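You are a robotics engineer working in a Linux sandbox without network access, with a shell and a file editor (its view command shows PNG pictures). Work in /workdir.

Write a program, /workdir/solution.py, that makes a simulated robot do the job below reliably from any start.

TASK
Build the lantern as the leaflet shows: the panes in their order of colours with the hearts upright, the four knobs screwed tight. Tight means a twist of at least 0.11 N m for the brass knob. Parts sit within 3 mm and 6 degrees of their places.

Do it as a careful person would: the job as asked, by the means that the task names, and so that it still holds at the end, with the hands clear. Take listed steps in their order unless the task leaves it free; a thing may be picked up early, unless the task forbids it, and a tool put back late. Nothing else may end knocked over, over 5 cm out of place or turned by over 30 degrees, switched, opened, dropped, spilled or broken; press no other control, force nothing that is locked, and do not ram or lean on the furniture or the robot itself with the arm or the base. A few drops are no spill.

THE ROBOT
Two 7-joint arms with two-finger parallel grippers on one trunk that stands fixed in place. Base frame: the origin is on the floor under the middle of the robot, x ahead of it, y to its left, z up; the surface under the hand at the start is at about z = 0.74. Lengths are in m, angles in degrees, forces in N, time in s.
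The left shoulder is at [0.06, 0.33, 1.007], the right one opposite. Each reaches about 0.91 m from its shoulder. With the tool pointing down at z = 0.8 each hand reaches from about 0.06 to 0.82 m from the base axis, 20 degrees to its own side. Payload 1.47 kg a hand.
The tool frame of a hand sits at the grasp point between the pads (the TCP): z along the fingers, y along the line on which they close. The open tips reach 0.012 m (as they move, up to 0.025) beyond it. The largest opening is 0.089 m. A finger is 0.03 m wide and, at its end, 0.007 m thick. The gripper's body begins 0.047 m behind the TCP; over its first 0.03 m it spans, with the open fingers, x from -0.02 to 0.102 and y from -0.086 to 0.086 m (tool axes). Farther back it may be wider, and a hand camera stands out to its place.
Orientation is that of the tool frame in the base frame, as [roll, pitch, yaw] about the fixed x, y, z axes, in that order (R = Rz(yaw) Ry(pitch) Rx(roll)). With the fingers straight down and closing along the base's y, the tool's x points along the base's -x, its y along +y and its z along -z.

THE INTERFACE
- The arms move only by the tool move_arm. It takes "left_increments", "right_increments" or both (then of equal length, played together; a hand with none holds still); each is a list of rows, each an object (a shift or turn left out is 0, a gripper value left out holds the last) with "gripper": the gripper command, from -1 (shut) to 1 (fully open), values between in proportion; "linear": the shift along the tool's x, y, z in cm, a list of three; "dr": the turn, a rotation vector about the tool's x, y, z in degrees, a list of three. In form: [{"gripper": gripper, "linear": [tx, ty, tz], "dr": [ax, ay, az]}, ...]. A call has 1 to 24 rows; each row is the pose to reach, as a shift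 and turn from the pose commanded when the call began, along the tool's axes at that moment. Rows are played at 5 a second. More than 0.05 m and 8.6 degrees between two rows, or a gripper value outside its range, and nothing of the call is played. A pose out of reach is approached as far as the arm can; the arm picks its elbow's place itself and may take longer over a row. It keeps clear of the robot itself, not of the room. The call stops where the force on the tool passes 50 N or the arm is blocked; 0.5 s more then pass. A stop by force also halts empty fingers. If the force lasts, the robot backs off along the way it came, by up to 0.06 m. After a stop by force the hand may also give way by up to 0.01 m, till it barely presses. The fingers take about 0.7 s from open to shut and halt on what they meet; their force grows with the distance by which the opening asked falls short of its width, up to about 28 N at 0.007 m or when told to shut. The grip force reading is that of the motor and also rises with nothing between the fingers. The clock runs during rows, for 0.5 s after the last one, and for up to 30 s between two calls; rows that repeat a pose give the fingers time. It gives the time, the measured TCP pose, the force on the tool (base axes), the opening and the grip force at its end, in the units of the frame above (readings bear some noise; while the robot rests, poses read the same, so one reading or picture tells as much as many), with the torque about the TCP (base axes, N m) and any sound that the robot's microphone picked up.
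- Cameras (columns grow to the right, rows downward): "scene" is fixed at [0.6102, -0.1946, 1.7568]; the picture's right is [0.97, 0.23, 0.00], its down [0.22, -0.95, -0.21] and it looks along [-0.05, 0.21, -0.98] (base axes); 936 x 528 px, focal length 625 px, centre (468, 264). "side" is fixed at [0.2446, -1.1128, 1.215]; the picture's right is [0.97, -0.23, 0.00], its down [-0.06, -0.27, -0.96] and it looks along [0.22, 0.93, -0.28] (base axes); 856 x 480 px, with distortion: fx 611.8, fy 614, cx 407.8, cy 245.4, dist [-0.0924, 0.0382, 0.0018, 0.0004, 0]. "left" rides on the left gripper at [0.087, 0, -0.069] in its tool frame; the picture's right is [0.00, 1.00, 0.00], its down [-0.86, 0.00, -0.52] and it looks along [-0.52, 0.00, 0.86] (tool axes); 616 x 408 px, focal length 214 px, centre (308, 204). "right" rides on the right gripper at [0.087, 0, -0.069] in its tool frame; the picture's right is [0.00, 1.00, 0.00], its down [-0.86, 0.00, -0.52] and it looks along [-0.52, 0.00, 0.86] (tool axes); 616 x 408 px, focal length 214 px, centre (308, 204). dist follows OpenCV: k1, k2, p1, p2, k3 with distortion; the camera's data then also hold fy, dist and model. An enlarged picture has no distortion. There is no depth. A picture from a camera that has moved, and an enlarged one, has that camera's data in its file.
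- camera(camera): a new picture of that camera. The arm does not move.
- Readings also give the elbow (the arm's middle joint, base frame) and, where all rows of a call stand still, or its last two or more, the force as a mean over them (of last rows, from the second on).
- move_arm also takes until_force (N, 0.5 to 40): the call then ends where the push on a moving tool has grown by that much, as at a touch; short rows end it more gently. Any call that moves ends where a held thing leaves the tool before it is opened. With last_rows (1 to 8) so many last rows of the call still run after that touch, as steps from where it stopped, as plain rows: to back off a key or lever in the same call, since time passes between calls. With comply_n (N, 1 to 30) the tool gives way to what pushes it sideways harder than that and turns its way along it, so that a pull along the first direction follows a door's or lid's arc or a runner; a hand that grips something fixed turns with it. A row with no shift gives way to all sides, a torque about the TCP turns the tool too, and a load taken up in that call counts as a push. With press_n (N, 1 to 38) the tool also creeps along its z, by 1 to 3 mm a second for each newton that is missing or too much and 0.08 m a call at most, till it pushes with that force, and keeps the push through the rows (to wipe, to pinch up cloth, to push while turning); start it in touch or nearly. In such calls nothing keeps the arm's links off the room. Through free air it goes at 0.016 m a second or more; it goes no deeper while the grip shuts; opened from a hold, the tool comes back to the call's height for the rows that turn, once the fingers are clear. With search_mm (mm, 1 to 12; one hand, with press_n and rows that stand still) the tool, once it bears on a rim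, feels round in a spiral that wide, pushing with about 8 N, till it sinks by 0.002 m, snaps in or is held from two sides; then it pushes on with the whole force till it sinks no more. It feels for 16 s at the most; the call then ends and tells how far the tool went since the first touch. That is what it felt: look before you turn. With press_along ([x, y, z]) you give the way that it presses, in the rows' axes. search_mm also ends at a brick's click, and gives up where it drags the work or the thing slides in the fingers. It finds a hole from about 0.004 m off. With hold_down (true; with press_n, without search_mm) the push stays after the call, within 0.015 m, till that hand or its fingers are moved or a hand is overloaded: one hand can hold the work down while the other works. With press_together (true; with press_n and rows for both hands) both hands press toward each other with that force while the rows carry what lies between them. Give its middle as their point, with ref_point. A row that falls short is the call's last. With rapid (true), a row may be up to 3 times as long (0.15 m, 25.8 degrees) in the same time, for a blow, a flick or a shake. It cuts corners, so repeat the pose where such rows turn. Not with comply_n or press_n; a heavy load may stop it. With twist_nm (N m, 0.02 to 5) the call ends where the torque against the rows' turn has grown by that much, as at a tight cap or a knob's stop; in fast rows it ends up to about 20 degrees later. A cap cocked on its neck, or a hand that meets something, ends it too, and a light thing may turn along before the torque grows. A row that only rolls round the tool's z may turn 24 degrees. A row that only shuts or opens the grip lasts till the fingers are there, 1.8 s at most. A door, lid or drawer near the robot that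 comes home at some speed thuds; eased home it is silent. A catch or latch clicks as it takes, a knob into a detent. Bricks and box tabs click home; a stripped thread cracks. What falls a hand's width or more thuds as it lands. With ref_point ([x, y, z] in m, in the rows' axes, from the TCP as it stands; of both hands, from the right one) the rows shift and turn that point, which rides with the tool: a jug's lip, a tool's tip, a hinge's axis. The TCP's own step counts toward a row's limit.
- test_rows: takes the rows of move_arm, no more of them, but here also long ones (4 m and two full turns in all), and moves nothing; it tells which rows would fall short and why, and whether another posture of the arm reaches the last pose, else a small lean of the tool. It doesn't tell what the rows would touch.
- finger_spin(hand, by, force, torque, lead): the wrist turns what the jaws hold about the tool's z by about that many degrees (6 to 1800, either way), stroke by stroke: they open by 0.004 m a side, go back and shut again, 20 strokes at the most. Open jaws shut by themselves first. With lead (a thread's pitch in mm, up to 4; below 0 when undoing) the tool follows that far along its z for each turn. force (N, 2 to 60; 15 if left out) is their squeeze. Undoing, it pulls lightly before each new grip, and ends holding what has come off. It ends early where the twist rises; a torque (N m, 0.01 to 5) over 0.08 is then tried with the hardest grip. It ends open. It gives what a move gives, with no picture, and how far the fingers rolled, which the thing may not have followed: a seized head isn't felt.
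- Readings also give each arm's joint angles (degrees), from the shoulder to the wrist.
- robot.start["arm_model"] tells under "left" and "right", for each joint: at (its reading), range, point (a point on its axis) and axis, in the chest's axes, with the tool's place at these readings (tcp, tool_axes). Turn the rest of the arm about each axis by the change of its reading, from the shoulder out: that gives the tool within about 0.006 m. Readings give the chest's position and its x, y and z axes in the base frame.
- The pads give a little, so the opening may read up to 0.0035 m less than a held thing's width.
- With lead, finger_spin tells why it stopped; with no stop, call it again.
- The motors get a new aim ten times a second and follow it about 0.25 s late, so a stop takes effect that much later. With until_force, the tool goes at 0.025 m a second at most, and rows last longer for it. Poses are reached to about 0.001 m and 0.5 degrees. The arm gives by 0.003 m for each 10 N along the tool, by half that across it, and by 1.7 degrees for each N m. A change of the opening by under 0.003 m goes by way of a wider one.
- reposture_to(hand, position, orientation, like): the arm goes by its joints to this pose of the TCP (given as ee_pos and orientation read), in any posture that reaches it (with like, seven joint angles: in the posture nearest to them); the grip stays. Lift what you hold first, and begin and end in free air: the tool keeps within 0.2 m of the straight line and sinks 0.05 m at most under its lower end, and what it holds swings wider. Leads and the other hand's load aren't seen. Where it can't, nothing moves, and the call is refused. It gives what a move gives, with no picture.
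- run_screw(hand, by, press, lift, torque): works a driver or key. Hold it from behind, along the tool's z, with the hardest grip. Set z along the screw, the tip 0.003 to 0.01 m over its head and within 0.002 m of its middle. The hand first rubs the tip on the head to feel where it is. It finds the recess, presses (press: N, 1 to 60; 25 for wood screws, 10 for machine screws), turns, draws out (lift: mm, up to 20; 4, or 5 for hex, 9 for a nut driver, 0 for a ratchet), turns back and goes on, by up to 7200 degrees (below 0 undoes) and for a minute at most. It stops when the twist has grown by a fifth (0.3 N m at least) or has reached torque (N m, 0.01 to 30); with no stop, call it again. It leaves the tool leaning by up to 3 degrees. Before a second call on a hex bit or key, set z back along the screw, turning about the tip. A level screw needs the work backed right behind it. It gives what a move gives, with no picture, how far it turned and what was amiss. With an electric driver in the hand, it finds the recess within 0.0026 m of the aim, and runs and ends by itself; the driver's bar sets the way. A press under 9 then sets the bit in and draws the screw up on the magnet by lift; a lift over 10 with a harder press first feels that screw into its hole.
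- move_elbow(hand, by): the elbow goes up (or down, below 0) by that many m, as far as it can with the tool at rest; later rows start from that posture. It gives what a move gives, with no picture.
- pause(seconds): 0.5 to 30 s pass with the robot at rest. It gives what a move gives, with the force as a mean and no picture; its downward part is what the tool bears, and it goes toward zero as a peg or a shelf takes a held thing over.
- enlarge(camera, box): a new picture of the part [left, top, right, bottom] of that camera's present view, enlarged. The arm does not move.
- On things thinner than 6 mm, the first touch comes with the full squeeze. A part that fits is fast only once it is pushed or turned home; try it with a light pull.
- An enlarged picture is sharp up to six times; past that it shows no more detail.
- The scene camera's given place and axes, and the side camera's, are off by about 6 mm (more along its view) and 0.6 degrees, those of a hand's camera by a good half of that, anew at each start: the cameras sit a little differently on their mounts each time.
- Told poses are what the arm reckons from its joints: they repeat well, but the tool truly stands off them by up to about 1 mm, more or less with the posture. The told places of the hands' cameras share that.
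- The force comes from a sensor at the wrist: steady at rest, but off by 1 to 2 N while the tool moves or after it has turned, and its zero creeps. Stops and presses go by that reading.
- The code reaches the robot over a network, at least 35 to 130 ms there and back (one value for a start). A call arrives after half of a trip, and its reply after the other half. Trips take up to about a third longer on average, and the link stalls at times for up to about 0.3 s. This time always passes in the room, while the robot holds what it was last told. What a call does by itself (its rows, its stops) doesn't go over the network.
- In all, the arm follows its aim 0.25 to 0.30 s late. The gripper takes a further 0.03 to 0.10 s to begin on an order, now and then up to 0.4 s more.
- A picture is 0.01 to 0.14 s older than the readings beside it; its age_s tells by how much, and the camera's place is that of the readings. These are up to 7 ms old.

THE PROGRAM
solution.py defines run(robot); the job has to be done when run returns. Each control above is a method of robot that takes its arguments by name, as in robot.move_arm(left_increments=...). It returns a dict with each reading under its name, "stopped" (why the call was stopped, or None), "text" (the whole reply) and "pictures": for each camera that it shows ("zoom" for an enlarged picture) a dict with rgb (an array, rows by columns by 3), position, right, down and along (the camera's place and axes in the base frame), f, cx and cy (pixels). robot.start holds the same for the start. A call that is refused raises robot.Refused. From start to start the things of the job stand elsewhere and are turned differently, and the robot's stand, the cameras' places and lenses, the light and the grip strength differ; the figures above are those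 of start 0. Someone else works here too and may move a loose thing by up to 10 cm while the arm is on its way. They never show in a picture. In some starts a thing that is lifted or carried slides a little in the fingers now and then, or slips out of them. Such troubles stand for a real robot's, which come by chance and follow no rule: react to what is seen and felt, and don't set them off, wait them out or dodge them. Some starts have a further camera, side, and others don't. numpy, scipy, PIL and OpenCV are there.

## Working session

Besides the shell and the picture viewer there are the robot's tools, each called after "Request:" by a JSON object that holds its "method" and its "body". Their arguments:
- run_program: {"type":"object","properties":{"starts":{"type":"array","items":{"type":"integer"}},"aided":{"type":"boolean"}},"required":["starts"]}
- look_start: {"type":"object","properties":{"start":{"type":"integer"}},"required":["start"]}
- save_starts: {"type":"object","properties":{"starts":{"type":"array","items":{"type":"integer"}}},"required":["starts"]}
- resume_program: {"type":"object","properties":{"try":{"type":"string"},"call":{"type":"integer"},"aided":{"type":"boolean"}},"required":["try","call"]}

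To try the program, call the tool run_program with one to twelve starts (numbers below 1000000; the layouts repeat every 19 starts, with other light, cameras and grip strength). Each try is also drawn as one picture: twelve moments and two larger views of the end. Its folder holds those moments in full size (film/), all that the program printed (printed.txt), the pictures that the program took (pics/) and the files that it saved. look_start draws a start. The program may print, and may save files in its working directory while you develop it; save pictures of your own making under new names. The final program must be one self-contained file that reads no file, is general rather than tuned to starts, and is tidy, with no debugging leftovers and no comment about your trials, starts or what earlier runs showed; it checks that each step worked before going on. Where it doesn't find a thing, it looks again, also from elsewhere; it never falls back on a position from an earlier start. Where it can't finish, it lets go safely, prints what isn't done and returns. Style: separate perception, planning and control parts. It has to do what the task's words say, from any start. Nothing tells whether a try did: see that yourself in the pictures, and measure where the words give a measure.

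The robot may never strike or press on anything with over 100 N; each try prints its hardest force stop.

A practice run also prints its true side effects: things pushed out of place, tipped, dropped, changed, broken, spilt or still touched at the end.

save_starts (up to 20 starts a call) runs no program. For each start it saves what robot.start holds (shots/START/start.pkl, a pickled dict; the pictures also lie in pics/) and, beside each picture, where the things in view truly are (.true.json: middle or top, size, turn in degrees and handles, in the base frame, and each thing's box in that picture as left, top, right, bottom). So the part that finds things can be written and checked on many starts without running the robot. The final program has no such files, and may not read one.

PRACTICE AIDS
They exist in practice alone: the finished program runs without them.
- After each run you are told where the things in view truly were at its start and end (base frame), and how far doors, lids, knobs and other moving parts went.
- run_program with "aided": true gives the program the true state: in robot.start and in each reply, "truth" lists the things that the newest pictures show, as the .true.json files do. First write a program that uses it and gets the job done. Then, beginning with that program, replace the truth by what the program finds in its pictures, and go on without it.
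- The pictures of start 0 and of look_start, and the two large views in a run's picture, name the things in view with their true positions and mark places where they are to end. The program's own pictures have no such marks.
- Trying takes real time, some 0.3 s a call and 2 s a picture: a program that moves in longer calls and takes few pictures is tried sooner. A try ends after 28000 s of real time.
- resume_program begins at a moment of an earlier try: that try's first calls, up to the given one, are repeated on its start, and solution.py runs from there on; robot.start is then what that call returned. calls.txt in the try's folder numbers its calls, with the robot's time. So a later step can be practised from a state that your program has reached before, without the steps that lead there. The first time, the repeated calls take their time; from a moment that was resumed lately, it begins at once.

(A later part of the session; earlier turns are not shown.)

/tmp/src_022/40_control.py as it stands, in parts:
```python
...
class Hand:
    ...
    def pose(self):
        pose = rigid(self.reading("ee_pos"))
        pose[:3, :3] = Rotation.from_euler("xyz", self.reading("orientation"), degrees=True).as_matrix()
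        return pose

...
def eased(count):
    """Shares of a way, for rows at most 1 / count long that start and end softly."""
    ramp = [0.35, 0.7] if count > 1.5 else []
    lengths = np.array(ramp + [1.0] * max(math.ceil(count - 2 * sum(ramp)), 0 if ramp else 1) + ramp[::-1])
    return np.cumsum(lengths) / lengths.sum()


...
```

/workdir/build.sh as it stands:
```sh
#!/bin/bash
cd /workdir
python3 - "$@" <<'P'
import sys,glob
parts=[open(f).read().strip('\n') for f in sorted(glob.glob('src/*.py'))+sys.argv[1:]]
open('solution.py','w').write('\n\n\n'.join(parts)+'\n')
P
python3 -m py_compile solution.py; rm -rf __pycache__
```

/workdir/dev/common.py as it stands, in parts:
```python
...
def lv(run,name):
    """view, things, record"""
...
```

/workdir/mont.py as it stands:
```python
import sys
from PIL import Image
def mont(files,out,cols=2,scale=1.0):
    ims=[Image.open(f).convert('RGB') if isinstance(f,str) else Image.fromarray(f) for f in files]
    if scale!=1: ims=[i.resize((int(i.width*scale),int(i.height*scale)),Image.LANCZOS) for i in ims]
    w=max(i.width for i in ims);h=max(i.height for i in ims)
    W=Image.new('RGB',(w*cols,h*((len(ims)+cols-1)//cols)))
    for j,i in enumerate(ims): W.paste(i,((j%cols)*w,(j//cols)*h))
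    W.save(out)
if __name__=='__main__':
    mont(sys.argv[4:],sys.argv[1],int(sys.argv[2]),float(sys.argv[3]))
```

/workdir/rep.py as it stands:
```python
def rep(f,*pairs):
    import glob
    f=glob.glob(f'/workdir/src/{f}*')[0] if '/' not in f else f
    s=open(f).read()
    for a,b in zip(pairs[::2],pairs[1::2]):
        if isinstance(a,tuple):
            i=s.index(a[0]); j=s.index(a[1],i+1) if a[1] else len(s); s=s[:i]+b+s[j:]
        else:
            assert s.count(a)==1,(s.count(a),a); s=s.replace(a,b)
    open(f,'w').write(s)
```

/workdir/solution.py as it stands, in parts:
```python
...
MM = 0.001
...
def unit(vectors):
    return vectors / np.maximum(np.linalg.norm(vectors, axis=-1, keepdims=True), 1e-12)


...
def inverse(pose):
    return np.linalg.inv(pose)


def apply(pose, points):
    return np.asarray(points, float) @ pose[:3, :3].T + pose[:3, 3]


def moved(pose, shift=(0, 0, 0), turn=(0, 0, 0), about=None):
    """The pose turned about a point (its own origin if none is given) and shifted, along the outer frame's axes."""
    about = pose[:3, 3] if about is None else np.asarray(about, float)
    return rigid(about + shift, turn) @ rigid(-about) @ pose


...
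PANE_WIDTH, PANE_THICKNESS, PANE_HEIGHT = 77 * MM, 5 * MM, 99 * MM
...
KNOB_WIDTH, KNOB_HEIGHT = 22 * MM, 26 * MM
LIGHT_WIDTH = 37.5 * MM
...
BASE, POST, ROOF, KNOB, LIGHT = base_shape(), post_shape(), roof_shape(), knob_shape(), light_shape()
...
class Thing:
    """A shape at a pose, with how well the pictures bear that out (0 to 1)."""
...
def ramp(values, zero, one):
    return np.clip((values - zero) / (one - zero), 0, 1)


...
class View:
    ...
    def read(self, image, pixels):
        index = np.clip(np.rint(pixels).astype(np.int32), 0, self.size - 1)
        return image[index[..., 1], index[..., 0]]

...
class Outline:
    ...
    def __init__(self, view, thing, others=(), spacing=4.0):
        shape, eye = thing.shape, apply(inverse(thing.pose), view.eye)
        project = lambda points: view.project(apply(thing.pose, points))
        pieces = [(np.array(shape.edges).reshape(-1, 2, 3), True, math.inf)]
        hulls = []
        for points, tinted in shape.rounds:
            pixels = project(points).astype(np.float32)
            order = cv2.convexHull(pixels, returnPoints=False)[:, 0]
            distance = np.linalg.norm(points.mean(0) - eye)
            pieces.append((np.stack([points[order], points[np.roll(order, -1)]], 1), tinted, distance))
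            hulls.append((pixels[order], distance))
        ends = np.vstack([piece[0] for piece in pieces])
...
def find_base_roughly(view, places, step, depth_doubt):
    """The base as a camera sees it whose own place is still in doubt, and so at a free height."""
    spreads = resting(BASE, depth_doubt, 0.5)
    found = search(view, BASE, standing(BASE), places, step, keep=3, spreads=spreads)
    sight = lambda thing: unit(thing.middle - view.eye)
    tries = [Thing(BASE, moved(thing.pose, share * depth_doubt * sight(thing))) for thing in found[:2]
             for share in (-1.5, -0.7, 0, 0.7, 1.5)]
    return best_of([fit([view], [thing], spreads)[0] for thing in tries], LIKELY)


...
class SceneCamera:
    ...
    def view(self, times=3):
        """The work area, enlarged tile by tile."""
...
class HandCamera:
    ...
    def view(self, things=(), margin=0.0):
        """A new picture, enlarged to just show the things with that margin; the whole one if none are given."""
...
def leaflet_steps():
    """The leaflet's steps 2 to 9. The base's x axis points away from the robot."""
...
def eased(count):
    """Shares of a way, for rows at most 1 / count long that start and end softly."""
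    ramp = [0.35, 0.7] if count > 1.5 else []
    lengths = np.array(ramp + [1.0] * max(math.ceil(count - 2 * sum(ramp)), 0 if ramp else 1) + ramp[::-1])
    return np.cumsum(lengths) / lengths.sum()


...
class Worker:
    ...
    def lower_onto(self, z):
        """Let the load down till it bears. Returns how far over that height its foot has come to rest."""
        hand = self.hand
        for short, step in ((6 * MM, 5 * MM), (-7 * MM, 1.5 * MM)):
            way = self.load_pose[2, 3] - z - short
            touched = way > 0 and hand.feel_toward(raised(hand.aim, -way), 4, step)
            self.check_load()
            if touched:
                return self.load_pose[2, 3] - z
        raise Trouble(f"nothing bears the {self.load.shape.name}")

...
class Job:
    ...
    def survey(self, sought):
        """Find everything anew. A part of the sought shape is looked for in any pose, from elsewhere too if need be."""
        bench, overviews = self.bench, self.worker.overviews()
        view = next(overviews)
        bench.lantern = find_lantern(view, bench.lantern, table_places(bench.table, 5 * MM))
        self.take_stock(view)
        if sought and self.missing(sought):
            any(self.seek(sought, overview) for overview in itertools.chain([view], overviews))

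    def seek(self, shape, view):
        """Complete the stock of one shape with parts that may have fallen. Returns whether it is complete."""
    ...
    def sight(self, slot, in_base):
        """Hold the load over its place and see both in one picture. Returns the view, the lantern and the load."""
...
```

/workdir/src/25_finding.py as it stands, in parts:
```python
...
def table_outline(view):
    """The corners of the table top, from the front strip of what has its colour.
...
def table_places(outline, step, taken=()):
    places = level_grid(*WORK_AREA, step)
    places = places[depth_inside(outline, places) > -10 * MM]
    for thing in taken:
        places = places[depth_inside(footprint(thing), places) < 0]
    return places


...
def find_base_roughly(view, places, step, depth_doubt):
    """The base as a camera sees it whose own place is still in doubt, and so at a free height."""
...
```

```bash
cd /workdir; cat src/35_planning.py
```

```text
# ======================================================================================================================
# Planning: the order of the steps, grasps, free places and routes
# ======================================================================================================================

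# A part's place in the base's frame, and from how high above it the part is let down.
Slot = namedtuple("Slot", "name shape pose entry")
# The tool's pose in a thing's frame, the width held, the opening before and after, how much it is disliked, and how
# high over its place the thing has to be let go because the fingers don't fit in.
Grasp = namedtuple("Grasp", "pose width opening cost drop", defaults=[0.0])
# Which hand takes a thing with which grasp, and its tool poses for picking and placing.
Transfer = namedtuple("Transfer", "side grasp pick place cost")
Slide = namedtuple("Slide", "goal swept in_the_way cost")

MOST_ROLL, MOST_LEAN = 168, 62
SIGHTING_GAP = 20 * MM


def leaflet_steps():
    """The leaflet's steps 2 to 9. The base's x axis points away from the robot."""
    def on_rod(corner, z):
        return upright(0, 0, z, 90 * corner) @ upright(ROD_OFFSET, ROD_OFFSET, 0, 180)

    def in_wall(wall):
        return upright(0, 0, BASE_FLOOR, wall) @ upright(ROD_OFFSET, 0, 0, 90)

    corners = {"back left": 0, "back right": 3, "front right": 2, "front left": 1}
    walls = {"blue": 0, "green": 90, "yellow": -90, "red": 180}
    eaves, top = BASE_FLOOR + POST_HEIGHT, BASE_FLOOR + POST_HEIGHT + ROOF_THICKNESS
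    return [*(Slot(f"{name} post", POST, on_rod(k, BASE_FLOOR), ROD_TOP - BASE_FLOOR) for name, k in corners.items()),
            Slot("tea light", LIGHT, upright(0, 0, BASE_FLOOR), RING_TOP - BASE_FLOOR),
            *(Slot(f"{colour} pane", PANES[colour], in_wall(wall), POST_HEIGHT) for colour, wall in walls.items()),
            Slot("roof frame", ROOF, upright(0, 0, eaves), ROD_TOP - eaves),
            *(Slot(f"{name} knob", KNOB, on_rod(k, top), ROD_TOP - top) for name, k in corners.items())]


class Bench:
    """What is believed to be on the table: the lantern so far, the loose parts, their holders and the leaflet."""

    def __init__(self):
        self.table = self.leaflet = self.base = None
        self.holders, self.loose, self.built = [], [], {}
        self.phantoms = []

    @property
    def lantern(self):
        return [self.base, *self.built.values()]

    @lantern.setter
    def lantern(self, things):
        self.base, self.built = things[0], dict(zip(self.built, things[1:]))

    def things(self, but=()):
        everything = [self.leaflet, *self.lantern, *self.holders, *self.loose]
        return [thing for thing in everything if thing is not None and thing not in but]

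    def place_of(self, slot):
        return self.base.pose @ slot.pose

    @property
    def skyline(self):
        """A height at which one passes over everything but the leaflet."""
        tops = [thing.corners[:, 2].max() for thing in self.things(but=[self.leaflet])]
        return max([TABLE_Z + ROD_TOP, *tops]) + 13 * MM


def boxes_of(things):
    """The centres, axes and half sizes of all the things' boxes."""
    boxes = [(apply(thing.pose, (low + high) / 2), thing.pose[:3, :3], (high - low) / 2)
             for thing in things for low, high in thing.shape.bulk]
    return [np.array(column) for column in zip(*boxes)]


def gap_between(first, second):
    """A lower bound of the distance between two sets of boxes."""
    def along_axes(own, other):
        (centres, axes, halves), (other_centres, other_axes, other_halves) = own, other
        offsets = np.einsum("ikp,ijk->ijp", axes, other_centres[None] - centres[:, None])
        spans = np.einsum("ijpq,jq->ijp", np.abs(np.einsum("ikp,jkq->ijpq", axes, other_axes)), other_halves)
        return np.linalg.norm(np.maximum(np.abs(offsets) - halves[:, None] - spans, 0), axis=2)

    return float(np.maximum(along_axes(first, second), along_axes(second, first).T).min())


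def room_for_hand(tool, opening, obstacles):
    return gap_between(boxes_of(hand_at(raised(tool, 4 * MM), opening)), obstacles)


def pinch(point, yaw, tilt, depth, width, slack, cost=0.0):
    """A grasp whose fingertips go by that depth past a point, leaning by tilt about the line on which they close."""
    pose = tool_down(np.array(point) * MM, yaw) @ rigid(turn=(0, tilt, 0)) @ rigid((0, 0, depth * MM - tip_reach(width)))
    return Grasp(pose, width, width + slack * MM, cost + abs(tilt) / 5)


def grasps_of(shape, tilts):
    """Grasps from above on a standing thing, the best liked first."""
    def over_table(height, tilt, spare):
        return (height - spare - 15 * abs(math.sin(math.radians(tilt)))) / math.cos(math.radians(tilt))

    if shape is POST:
        grasps = [pinch((0, 0, 79), yaw, tilt, 17, POST_WIDTH, 18) for yaw in (0, 90, 180, 270) for tilt in tilts]
    elif shape is ROOF:
        grasps = [pinch((offset, way * 45.5, 8), 0, 0, depth, BASE_HALF - ROOF_WINDOW, slack, cost + abs(offset) / 2)
                  for way in (1, -1) for offset in (0, 10, -10) for depth, slack, cost in ((6.8, 16, 0), (4.5, 9, 6))]
    elif shape is KNOB:
        grasps = [pinch((offset, 0, 15.5), 0, tilt, min(depth, over_table(15.5, tilt, 2.5)), KNOB_WIDTH, slack,
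                        cost + abs(offset) / 2) for tilt in tilts for offset in (0, 9, -9)[:len(tilts)]
                  for depth, slack, cost in ((11, 16, 0), (11, 7, 1), (3, 7, 5))[:len(tilts) + 1]]
    elif shape is LIGHT:
        grasps = [pinch((0, 0, 14), 0, tilt, min(6, over_table(14, tilt, 2.5)), LIGHT_WIDTH, slack, cost)
                  for tilt in tilts for slack, cost in ((14, 0), (7, 1))]
    elif shape is BASE:
        grasps = [pinch((0, 0, 23.5), 0, 0, 4.8, 2 * RING_RADIUS - MM, 18)]
    else:
        grasps = [pinch((0, 0, 79), 0, tilt, 17, PANE_THICKNESS, 19) for tilt in tilts]
    return sorted(grasps, key=lambda grasp: grasp.cost)


def grasps_across(thing):
    """Grasps across a thing that lies or leans, with the hand upright or leaning along it.

    A knob is nearly as long as it is wide, and may be taken askew too.
    """
    shape, axes = thing.shape, thing.pose[:3, :3].T
    level = toward(bearing(axes[2]) - 90)
    if shape is POST:
        lines, depths = [(min(axes[:2], key=lambda axis: abs(axis[2])), 20)], (8, 2)
        heights = (80, 20, 65, 35, 50, 95, 5)
    elif shape is KNOB:
        lines = [(apply(upright(0, 0, 0, skew), level), 22 + more * np.linalg.norm(axes[2, :2])) for skew, more in
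                 ((0, 0), (18, 2), (-18, 2), (90, 3), (68, 4), (-68, 4), (40, 5), (-40, 5))]
        heights, depths = [14.5], (9, 3)
    elif shape is LIGHT:
        lines, heights, depths = [(level, 37.5)], [10], (14, 7, 4)
    else:
        lines = [(axis, width) for axis, width in ((axes[1], 5), (axes[0], 77)) if abs(axis[2]) < 0.87]
        heights, depths = (82, 68, 50, 25), (10, 3)
    grasps, stances = [], [(0, 0), (30, 0), (-30, 0), (45, 0), (-45, 0), (20, -15), (-20, 15), (0, 10), (0, -10)]
    for rank, (across, width) in enumerate(lines):
        down, width = unit(across * across[2] - (0, 0, 1)), width * MM
        for way, (lean, inset), height, depth in itertools.product((1, -1), stances, heights, depths):
            tool = rigid(apply(thing.pose, (0, 0, height * MM)) + depth * MM * down)
            tool[:3, :3] = np.column_stack([way * np.cross(across, down), way * across, down])
            tool = tool @ rigid((inset * MM, 0, 0), (0, lean, 0)) @ rigid((15 * MM * np.sign(lean), 0, -tip_reach(width)))
            cost = abs(lean) / 15 + abs(inset) / 3 + heights.index(height) / 2 + 2 * (depths.index(depth) + (rank + 1) // 2)
            drop = ROD_TOP - height * MM if width == PANE_WIDTH else 0.0
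            grasps.append(Grasp(inverse(thing.pose) @ tool, width, max(width + 9 * MM, 20 * MM), cost, drop))
    return sorted(grasps, key=lambda grasp: grasp.cost)


def usual_side(shape):
    return "left" if shape in (POST, LIGHT) else "right"


def like_poses(shape, pose):
    """The poses in which the thing looks just as it does in the given one."""
    return [pose @ upright(0, 0, 0, turn) for turn in range(0, 360, shape.symmetry or 15)]


def ways_to_take(thing, tilts):
    """The grasps for a thing as it stands or lies, and the poses of it to which they may be applied."""
    if thing.stands:
        grasps = grasps_of(thing.shape, tilts)
        held_at = apply(thing.pose, grasps[0].pose[:3, 3] * (0, 0, 0.9))
        return grasps, like_poses(thing.shape, moved(thing.pose, turn=-lean_of(thing.pose), about=held_at))
    if thing.shape is ROOF:
        return grasps_of(ROOF, tilts), like_poses(ROOF, thing.pose)
    return grasps_across(thing), like_poses(thing.shape, thing.pose)[:4 if tilt_of(thing.pose) > 172 else 1]


def awkwardness(side, tool, opening, obstacles, rise):
    """How much a tool pose is disliked; infinite if it can't be taken or left upward by that rise."""
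    lean, reach = 180 - tilt_of(tool), reach_margin(side, raised(tool, rise))
    if lean > MOST_LEAN or reach < 0 or abs(wrist_roll(side, tool)) > MOST_ROLL:
        return math.inf
    if lean > 5:
        fingers, camera = hand_at(tool, opening)
        if lowest_of([fingers]) < TABLE_Z - 2 * MM or lowest_of([camera]) < TABLE_Z + 12 * MM:
            return math.inf
    room = room_for_hand(tool, opening, obstacles)
    if room < 2 * MM:
        return math.inf
    return float(3 * ramp(reach, 15 * MM, 0) + 3 * ramp(room, 8 * MM, 2 * MM) + ramp(room, 25 * MM, 0)
                 + ramp(lean, 35, MOST_LEAN) * (1 + 5 * ramp(reach, 60 * MM, 0)))


def plan_transfer(bench, thing, goals, rise, hands, tilts=(0,), facing=None, pose=None):
    """The best way to bring a thing to one of the goal poses, from that rise above it, or None.

    hands gives, for each side, its wrist's present roll and the cost of using it; facing is a point that the camera
    should be turned to at the goal. With a pose, the plan is for the thing as if it were there.
    """
    obstacles, best = boxes_of(bench.things(but=[thing])), None
    grasps, starts = ways_to_take(thing if pose is None else Thing(thing.shape, pose), tilts)
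    for grasp, (side, (roll, bother)) in itertools.product(grasps, hands.items()):
        if best and best.cost < grasp.cost:
            break

        def options(poses, height, drop=0.0):
            rated = [(awkwardness(side, raised(pose @ grasp.pose, drop * pose[2, 2]), grasp.opening, obstacles,
                                  height - drop * pose[2, 2]), pose @ grasp.pose) for pose in poses]
            return [(cost, wrist_roll(side, tool), tool) for cost, tool in rated if cost < math.inf]

        ends = [goal for goal in goals if -goal[2, :3] @ grasp.pose[:3, 2] > math.cos(math.radians(MOST_LEAN))]
        picks = ends and options(starts, 25 * MM)
        places = picks and options(ends, rise, grasp.drop)
        for (first, start, pick), (second, end, place) in itertools.product(picks, places):
            cost = grasp.cost + bother + first + second + (abs(start - roll) + abs(end - start)) / 400
            if facing is not None:
                cost += 0.5 * (1 - unit(facing[:2] - place[:2, 3]) @ place[:2, 0])
            if best is None or cost < best.cost:
                best = Transfer(side, grasp, pick, place, cost)
    return best


def resting_attitudes(thing):
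    """Lists of poses over the origin in which to leave a thing, the best liked first; x points away from the shoulder.

    A fallen pane is laid with its top end toward the shoulder; a knob or the tea light that is let go at a slant drops
    onto its foot by itself. What can't be stood up in one go is laid down in the open first.
    """
    def turned(tipping, yaws=range(0, 360, 20)):
        return [upright(0, 0, 0, yaw) @ tipping for yaw in yaws]

    shape = thing.shape
    flat = rigid((0, shape.corners[-1, 2] / 2, shape.corners[-1, 1]), (90, 0, 0))
    if shape in PANES.values():
        return [turned(flat, yaws) + turned(flat @ upright(0, 0, 0, 180), yaws) for yaws in ((-120, -90, -60), (-160, -20))]
    if shape is POST:
        return [turned(np.eye(4)) + turned(Thing(POST, np.eye(4)).flipped().pose),
                [pose for face in range(0, 360, 90) for pose in turned(flat @ upright(0, 0, 0, face), (0, 180))]]
    if thing.stands or shape is ROOF:
        return [turned(np.eye(4))]
    hinge = thing.pose[:3, :3].T @ toward(bearing(thing.pose[:3, 2]) + 90)
    slants = (0, 12, 22, 28) if shape is KNOB else (0, 20, 35, 50)
    tipped = [Thing(shape, rigid(turn=slant * hinge)) for slant in (*slants, 90, 65, 135)]
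    return [turned(raised(each.pose, -each.heights.min())) for each in tipped]


def resting_poses(bench, thing, side, kept_clear):
    """Lists of poses at free places in which to leave a thing for that hand, the best liked first."""
    obstacles = boxes_of(bench.things(but=[thing]))

    def can_be_taken(pose):
        """From straight above if it stands, and if it lies with the lean that it takes to stand it up."""
        spot, yaw = Thing(thing.shape, pose).middle, bearing(pose[:3, 2])
        stances = ((yaw, -35), (yaw + 180, 35)) if 60 < tilt_of(pose) < 170 else ((yaw, 0) for yaw in range(0, 360, 45))
        return any(awkwardness(side, fingertips_on(spot, *stance), 50 * MM, obstacles, 30 * MM) < 4 for stance in stances)

    for attitudes, room in itertools.product(resting_attitudes(thing), np.array([45, 25, 8]) * MM):
        radius = np.linalg.norm(apply(attitudes[0], thing.shape.corners)[:, :2], axis=1).max()
        places = handy_places(free_places(bench, thing, radius + room, kept_clear), side, thing.middle)
        for chosen in (places[:6], places[6::2][:10]):
            poses = [upright(*place, azimuth(side, place)) @ attitude for place in chosen for attitude in attitudes]
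            yield list(filter(can_be_taken, poses))


def fingertips_on(spot, yaw, lean):
    """The tool pose in which the lowest edge of the shut fingertips lies on the spot."""
    return tool_down(spot, yaw) @ rigid(turn=(0, lean, 0)) @ rigid((15 * MM * np.sign(lean), 0, -tip_reach(0.0)))


def plan_drag(bench, thing):
    """How to draw a fallen thing into the open with the shut fingertips pressed on its top, or None."""
    obstacles, (centres, axes, halves) = boxes_of(bench.things(but=[thing])), boxes_of([thing])
    shares = np.linspace(0, 1, 9)[1:]

    def room(shift):
        return gap_between((centres + shift, axes, halves - 2.4 * MM), obstacles)

    shifts = [way * MM * toward(yaw) for way in (30, 60, 100, 150) for yaw in range(0, 360, 10)]
    shifts = [shift for shift in shifts if depth_inside(bench.table, thing.middle + shift) > 60 * MM
              and room(shift) > room(0) + 8 * MM and all(room(share * shift) > 0 for share in shares)]
    shifts.sort(key=lambda shift: 0.2 * np.linalg.norm(shift) + 0.1 * shift[0] - min(room(shift), 60 * MM))

    if thing.shape.symmetry:
        offsets = [(*point, 0) for point in circle((0, 0), 47 * MM, 8)] if thing.shape is ROOF else \
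            [(0, 0, z * MM) for z in (0, 30, -30, 44, -44)]
        spots = thing.middle + offsets @ thing.pose[:3, :3].T + (0, 0, np.ptp(thing.shape.corners, axis=0).min() / 2)
    else:
        spots = np.array([(*thing.middle[:2], thing.heights.max())])
    presses = [(awkwardness(side, tool, 0.0, obstacles, 30 * MM) + 50 * np.linalg.norm(spot - thing.middle) + abs(lean) / 30,
                side, tool)
               for side, spot, yaw, lean in itertools.product(SIDES, spots, range(0, 360, 15), (0, 25, -25, 45, -45))
               for tool in [fingertips_on(spot, yaw, lean)]]
    presses = sorted((press for press in presses if press[0] < math.inf), key=lambda press: press[0])
    for shift, (cost, side, tool) in itertools.product(shifts, presses[:40]):
        if all(awkwardness(side, moved(tool, share * shift), 0.0, obstacles, 30 * MM) < math.inf for share in shares):
            return Transfer(side, None, tool, moved(tool, shift), cost)
    return None


def plan_steadying(bench, side, knobs):
    """The pose in which that hand rests its shut fingertips on the roof frame, clear of a hand that turns the knobs."""
    turning = [part for knob in knobs for yaw in range(0, 360, 30)
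               for part in hand_at(tool_down(apply(knob.pose, (0, 0, 30 * MM)), yaw), 40 * MM)]
    obstacles = boxes_of(turning + bench.things(but=[part for part in bench.lantern if part.shape is not KNOB]))
    spot = apply(bench.base.pose, (0, HANDEDNESS[side] * 48 * MM, BASE_FLOOR + POST_HEIGHT + ROOF_THICKNESS))
    outward = yaw_of(bench.base.pose) + HANDEDNESS[side] * 90
    poses = [fingertips_on(spot, outward + turn, lean) for lean in (-55, -48) for turn in range(-40, 41, 10)]
    return max(poses, key=lambda pose: min(room_for_hand(pose, 0.0, obstacles), reach_margin(side, pose) / 3, 16 * MM)
               - abs(wrap(yaw_of(pose) - HANDEDNESS[side] * 100)) * MM / 30)


def plan_squaring(bench, side, post):
    """The tool pose in which the sides of the fingers lie against an outer face of the post as it should stand."""
    height, obstacles = POST_HEIGHT - 10 * MM + tip_reach(5 * MM), boxes_of(bench.things(but=[post]))
    poses = [post.pose @ upright(0, 0, 0, face) @ tool_down((-POST_WIDTH / 2 - 15 * MM, 0, height), yaw)
             for face in (0, 90) for yaw in (0, 180)]
    return min(poses, key=lambda pose: awkwardness(side, pose, 5 * MM, obstacles, 40 * MM))


def free_places(bench, thing, room, kept_clear=()):
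    """Places on the table with that much room around them."""
    places = level_grid(*WORK_AREA, 10 * MM, TABLE_Z)
    places = places[depth_inside(bench.table, places) > room + 25 * MM]
    for outline in [*map(footprint, bench.things(but=[thing])), *kept_clear]:
        places = places[depth_inside(outline, places) < -room]
    return places


def handy_places(places, side, near):
    """Some of the places, apart from each other, that the hand reaches well, those near the point first."""
    places = places[np.linalg.norm(places[:, :2] - SHOULDERS[side][:2], axis=1) < reach_radius(0.95) - 20 * MM]
    chosen = []
    for place in places[np.argsort(np.linalg.norm(places[:, :2] - near[:2], axis=1))]:
        if all(np.linalg.norm(place - other) > 30 * MM for other in chosen):
            chosen.append(place)
    return chosen


def overstretch(base, shifts):
    """For each shift of the base, by how much the left hand's posts and the right hand's parts lie too far out."""
    def beyond(side, points, z):
        points = apply(base.pose, [(x, y, 0) for x, y in points])[:, :2] + shifts[:, None, :2]
        farthest = np.linalg.norm(points - SHOULDERS[side][:2], axis=2).max(1)
        return np.maximum(farthest - reach_radius(z) + 20 * MM, 0)

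    rods, walls = rectangle(ROD_OFFSET, ROD_OFFSET), circle((0, 0), ROD_OFFSET, 4)
    return np.hypot(beyond("left", rods, 0.985), np.maximum(beyond("right", walls, 0.98), beyond("right", rods, 0.94)))


def plan_base_slide(bench, shunned=None):
    """Where to slide the base, with the area it sweeps and the small parts in the way.

    Both hands have to reach it there, and it should leave room around the shunned part.
    """
    base, slides = bench.base, []
    shifts = level_grid((0, 0), (0.18, 0.18), 5 * MM)
    for turn in (0, -yaw_of(base.pose)):
        shares = np.linspace(0, 1, 16)
        stages = [Thing(BASE, moved(base.pose, turn=(0, 0, share * turn))) for share in shares]
        costs = (overstretch(stages[-1], shifts) / (25 * MM)) ** 2 + np.linalg.norm(shifts, axis=1)
        costs += 0.1 if turn else 0.04 * shifts.any(1)
        overhangs = depth_inside(bench.table, footprint(stages[-1]) + shifts[:, None, :2]).min(1) < 15 * MM
        costs += 1000 * overhangs * (shifts.any(1) | bool(turn))
        crossed = {}
        for thing in bench.things(but=bench.lantern):
            gaps = np.array([-depth_inside(hull_of(footprint(thing)[:, None] - footprint(stage)), share * shifts)
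                             for share, stage in zip(shares, stages)])
            small = thing.shape in (KNOB, LIGHT) and thing is not shunned
            hit = gaps.min(0) < min((14 if small else 8) * MM, gaps[0, 0] - MM)
            costs += hit * (0.08 if small else 1000) + 0.04 * ramp(gaps[-1], (35 if small else 20) * MM, 0)
            costs += (thing is shunned) * ramp(gaps[-1], 80 * MM, 0)
            if small:
                crossed[thing] = hit
        best = costs.argmin()
        swept = hull_of([footprint(stage) + share * shifts[best, :2] for share, stage in zip(shares, stages)])
        slides.append(Slide(moved(stages[-1].pose, shifts[best]), swept,
                            [thing for thing, hit in crossed.items() if hit[best]], costs[best]))
    return min(slides, key=lambda slide: slide.cost)


def plan_lantern_grasp(bench, hands):
    """How to hold the lantern for sliding it: by its roof frame, by a post, or by the ring while that is empty."""
    shapes = [part.shape for part in bench.lantern]
    handle = ROOF if ROOF in shapes else POST if LIGHT in shapes else BASE
    without_base = Bench()
    without_base.loose = bench.things(but=[bench.base])
    transfers = [plan_transfer(without_base, part, like_poses(handle, part.pose), 0.1 * (handle is BASE), hands)
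                 for part in bench.lantern if part.shape is handle]
    return min(filter(None, transfers), key=lambda transfer: transfer.cost, default=None)


def plan_route(bench, side, start, goal, hang):
    """Stations from one tool pose to another over everything, for a load that hangs that far under the TCP.

    The hand crosses and turns in front of the leaflet, which is higher than the way.
    """
    z = bench.skyline + hang
    up, over = (within_reach(side, at_height(pose, max(z, pose[2, 3]))) for pose in (start, goal))
    turning = abs(wrap(yaw_of(goal) - yaw_of(start)))
    stations = [within_reach(side, at_height(start, min(up[2, 3], start[2, 3] + 25 * MM)), 0)] \
        if apart(start, up) > MM else []
    stations.append(up)
    if bench.leaflet and (turning > 20 or apart(start, goal) > 30 * MM):
        back = toward(bearing(bench.leaflet.pose[:3, 0]))
        for pose in (up, over):
            stations.append(moved(pose, -back * max(0.0, (pose - bench.leaflet.pose)[:3, 3] @ back + 20 * MM)))
    stations += [over, goal]
    return [station for before, station in zip([start, *stations], stations)
            if station is goal or not np.allclose(before, station, atol=0.3 * MM)]
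```

```bash
cd /workdir; cp -r src /tmp/src_023; python3 - <<'E'
from rep import rep
rep('40', '''    ramp = [0.35, 0.7] if count > 1.5 else []
    lengths = np.array(ramp + [1.0] * max(math.ceil(count - 2 * sum(ramp)), 0 if ramp else 1) + ramp[::-1])''',
'''    short = [0.35, 0.7] if count > 1.5 else []
    lengths = np.array(short + [1.0] * max(math.ceil(count - 2 * sum(short)), 0 if short else 1) + short[::-1])''')
rep('25', '''    sight = lambda thing: unit(thing.middle - view.eye)
    tries = [Thing(BASE, moved(thing.pose, share * depth_doubt * sight(thing))) for thing in found[:2]
             for share in (-1.5, -0.7, 0, 0.7, 1.5)]''',
'''    tries = [Thing(BASE, moved(thing.pose, share * depth_doubt * unit(thing.middle - view.eye)))
             for thing in found[:2] for share in (-1.5, -0.7, 0, 0.7, 1.5)]''')
rep('20', '''        shape, eye = thing.shape, apply(inverse(thing.pose), view.eye)
        project = lambda points: view.project(apply(thing.pose, points))
''', '''        def project(points):
            return view.project(apply(thing.pose, points))

        shape, eye = thing.shape, apply(inverse(thing.pose), view.eye)
''')
rep('60', '''            any(self.seek(sought, overview) for overview in itertools.chain([view], overviews))
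''', '''            for overview in itertools.chain([view], overviews):
                if self.seek(sought, overview):
                    break
''')
rep('50', '(-7 * MM, 1.5 * MM)', '(-9 * MM, 1.5 * MM)')
E
./build.sh; diff -r /tmp/src_023 src; python3 - <<'E'
import ast,re,collections,builtins
s=open('/workdir/solution.py').read(); t=ast.parse(s)
used=collections.Counter([n.id for n in ast.walk(t) if isinstance(n,ast.Name) and isinstance(n.ctx,ast.Load)]+[n.attr for n in ast.walk(t) if isinstance(n,ast.Attribute) and isinstance(n.ctx,ast.Load)])
defs=[n.name for n in ast.walk(t) if isinstance(n,(ast.FunctionDef,ast.ClassDef))]+[n.id for n in ast.walk(t) if isinstance(n,ast.Name) and isinstance(n.ctx,ast.Store)]+[n.attr for n in ast.walk(t) if isinstance(n,ast.Attribute) and isinstance(n.ctx,ast.Store)]
imports=[(a.asname or a.name) for n in ast.walk(t) if isinstance(n,(ast.Import,ast.ImportFrom)) for a in n.names]
print('unused',sorted({d for d in defs+imports if not used[d]}))
args={a.arg for n in ast.walk(t) if isinstance(n,ast.arguments) for a in n.args+n.kwonlyargs+[x for x in (n.vararg,n.kwarg) if x]}
print('undefined',sorted({n.id for n in ast.walk(t) if isinstance(n,ast.Name)}-set(defs)-args-set(imports)-set(dir(builtins))))
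for f in ast.walk(t):
    if isinstance(f,ast.FunctionDef):
        loads={n.id for n in ast.walk(f) if isinstance(n,ast.Name) and isinstance(n.ctx,ast.Load)}
        un=({n.id for n in ast.walk(f) if isinstance(n,ast.Name) and isinstance(n.ctx,ast.Store)}|{a.arg for a in f.args.args})-loads-{'_','self'}
        if un: print(f.name,un)
print(len(s.splitlines()),max(map(len,s.splitlines())))
E
grep -n -i -E 'truth|open\(|pickle|imwrite|debug|trial|earlier run|TODO' solution.py; grep -n 'print(' solution.py; grep -m4 finger_spin runs/023_start382/calls.txt | cut -c1-250; (time timeout 200 python3 dev/plansim.py 0 7) 2>&1 | tail -8; df -h /workdir | tail -1
```

```text
diff -r /tmp/src_023/20_perception.py src/20_perception.py
201a202,204
>         def project(points):
>             return view.project(apply(thing.pose, points))
> 
203d205
<         project = lambda points: view.project(apply(thing.pose, points))
diff -r /tmp/src_023/25_finding.py src/25_finding.py
71,73c71,72
<     sight = lambda thing: unit(thing.middle - view.eye)
<     tries = [Thing(BASE, moved(thing.pose, share * depth_doubt * sight(thing))) for thing in found[:2]
<              for share in (-1.5, -0.7, 0, 0.7, 1.5)]
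---
>     tries = [Thing(BASE, moved(thing.pose, share * depth_doubt * unit(thing.middle - view.eye)))
>              for thing in found[:2] for share in (-1.5, -0.7, 0, 0.7, 1.5)]
diff -r /tmp/src_023/40_control.py src/40_control.py
156,157c156,157
<     ramp = [0.35, 0.7] if count > 1.5 else []
<     lengths = np.array(ramp + [1.0] * max(math.ceil(count - 2 * sum(ramp)), 0 if ramp else 1) + ramp[::-1])
---
>     short = [0.35, 0.7] if count > 1.5 else []
>     lengths = np.array(short + [1.0] * max(math.ceil(count - 2 * sum(short)), 0 if short else 1) + short[::-1])
diff -r /tmp/src_023/50_skills.py src/50_skills.py
269c269
<         for short, step in ((6 * MM, 5 * MM), (-7 * MM, 1.5 * MM)):
---
>         for short, step in ((6 * MM, 5 * MM), (-9 * MM, 1.5 * MM)):
diff -r /tmp/src_023/60_job.py src/60_job.py
97c97,99
<             any(self.seek(sought, overview) for overview in itertools.chain([view], overviews))
---
>             for overview in itertools.chain([view], overviews):
>                 if self.seek(sought, overview):
>                     break
unused ['KNOB_HEIGHT', 'PANE_HEIGHT', '_', '__init__', 'run']
undefined ['error', 'refusal', 'trouble']
2694 132
802:def footprint(thing):
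810:        places = places[depth_inside(footprint(thing), places) < 0]
1534:        overhangs = depth_inside(bench.table, footprint(stages[-1]) + shifts[:, None, :2]).min(1) < 15 * MM
1538:            gaps = np.array([-depth_inside(hull_of(footprint(thing)[:, None] - footprint(stage)), share * shifts)
1547:        swept = hull_of([footprint(stage) + share * shifts[best, :2] for share, stage in zip(shares, stages)])
2467:                    or depth_inside(footprint(bench.base), thing.middle) < 0 and self.slide_lantern(thing))
2535:                print(f"Trying again: {trouble}.")
2653:                print(f"Trouble: {trouble}.")
2681:                print(f"Trouble: {trouble}.")
2685:        print(f"Not done: {', '.join(undone)}." if undone else "The lantern is built and its four knobs are tight.")
2693:        print(f"Giving up: {error!r}")
410 845.1 s finger_spin
411 854.6 s finger_spin
412 867.3 s finger_spin
452 967.8 s finger_spin
0 slide[-35.   0.] left 0 pL1 pL1 pL1 pL1 tL5 bR4 gR2 yR1 rR1 sq2 sq1 sq1 sq1 rL4 kR3 kR1 kR1 kR4/20>20 >0 kR1 st[room 20/19 reach 238 lean 55 yaw -98 roll -127|work 78 108] st[room 20/19 reach 171 lean 55 yaw 82 roll 109|work 84 120] 4s
7 tL0 >0 slide[-105.   25.] left 0 pL1 pL1 pL1 pL1 tL1 bL3 gL2 yL1 rL1 sq1 sq1 sq1 sq1 rL2 kR3 kR1 kR3 kR4/20>20 >0 kR1 st[room 18/19 reach 248 lean 55 yaw -90 roll -130|work 183 147] st[room 18/19 reach 280 lean 55 yaw 90 roll 111|work 86 149] 3s

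real	0m8.437s
user	0m8.502s
sys	0m0.092s
/dev/vda        252G  8.7G   73G  11% /
```

```bash
cd /workdir; cat > /tmp/t.py <<'E'
exec(open('/workdir/dev/common.py').read())
v,T,r=lv('023_start390',1)
print(r['side'])
b=find_base_roughly(v, table_places(table_outline(v), 5*MM), 5*MM, 15*MM); print(b.pose[:3,3],b.support)
print(eased(0.5),eased(3),len(eased(15/1.5)))
E
python3 /tmp/t.py; python3 -c "
for n in range(399,420): print(n,n%19,end=' | ')"; free -m | head -2; pgrep -a python | head
```

```text
None
[0.52 0.06 0.73] 0.955341047961987
[1.] [0.11 0.34 0.66 0.89 1.  ] 12
399 0 | 400 1 | 401 2 | 402 3 | 403 4 | 404 5 | 405 6 | 406 7 | 407 8 | 408 9 | 409 10 | 410 11 | 411 12 | 412 13 | 413 14 | 414 15 | 415 16 | 416 17 | 417 18 | 418 0 | 419 1 |                total        used        free      shared  buff/cache   available
Mem:            3984         400        3417          13         424        3584
```

```bash
cd /workdir; python3 - <<'E'
from rep import rep
rep('10','PANE_WIDTH, PANE_THICKNESS, PANE_HEIGHT = 77 * MM, 5 * MM, 99 * MM','PANE_WIDTH, PANE_THICKNESS = 77 * MM, 5 * MM',
 'KNOB_WIDTH, KNOB_HEIGHT = 22 * MM, 26 * MM\nLIGHT_WIDTH = 37.5 * MM','KNOB_WIDTH, LIGHT_WIDTH = 22 * MM, 37.5 * MM')
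E
./build.sh; grep -n -E 'KNOB_HEIGHT|PANE_HEIGHT' solution.py; grep -n -E '^(PANE_WIDTH|KNOB_WIDTH)' solution.py; python3 -c "
import solution as s; print(s.KNOB_WIDTH,s.LIGHT_WIDTH,len(s.leaflet_steps()))"; rm -rf __pycache__; tail -9 solution.py; cp solution.py /tmp/final_candidate.py; md5sum solution.py
```

```text
126:PANE_WIDTH, PANE_THICKNESS = 77 * MM, 5 * MM
128:KNOB_WIDTH, LIGHT_WIDTH = 22 * MM, 37.5 * MM
0.022 0.0375 14


def run(robot):
    job = Job(robot)
    try:
        job.build()
    except Exception as error:
        print(f"Giving up: {error!r}")
    job.finish()
fb4c1bc03712adc51ece96856ebebe91  solution.py
```

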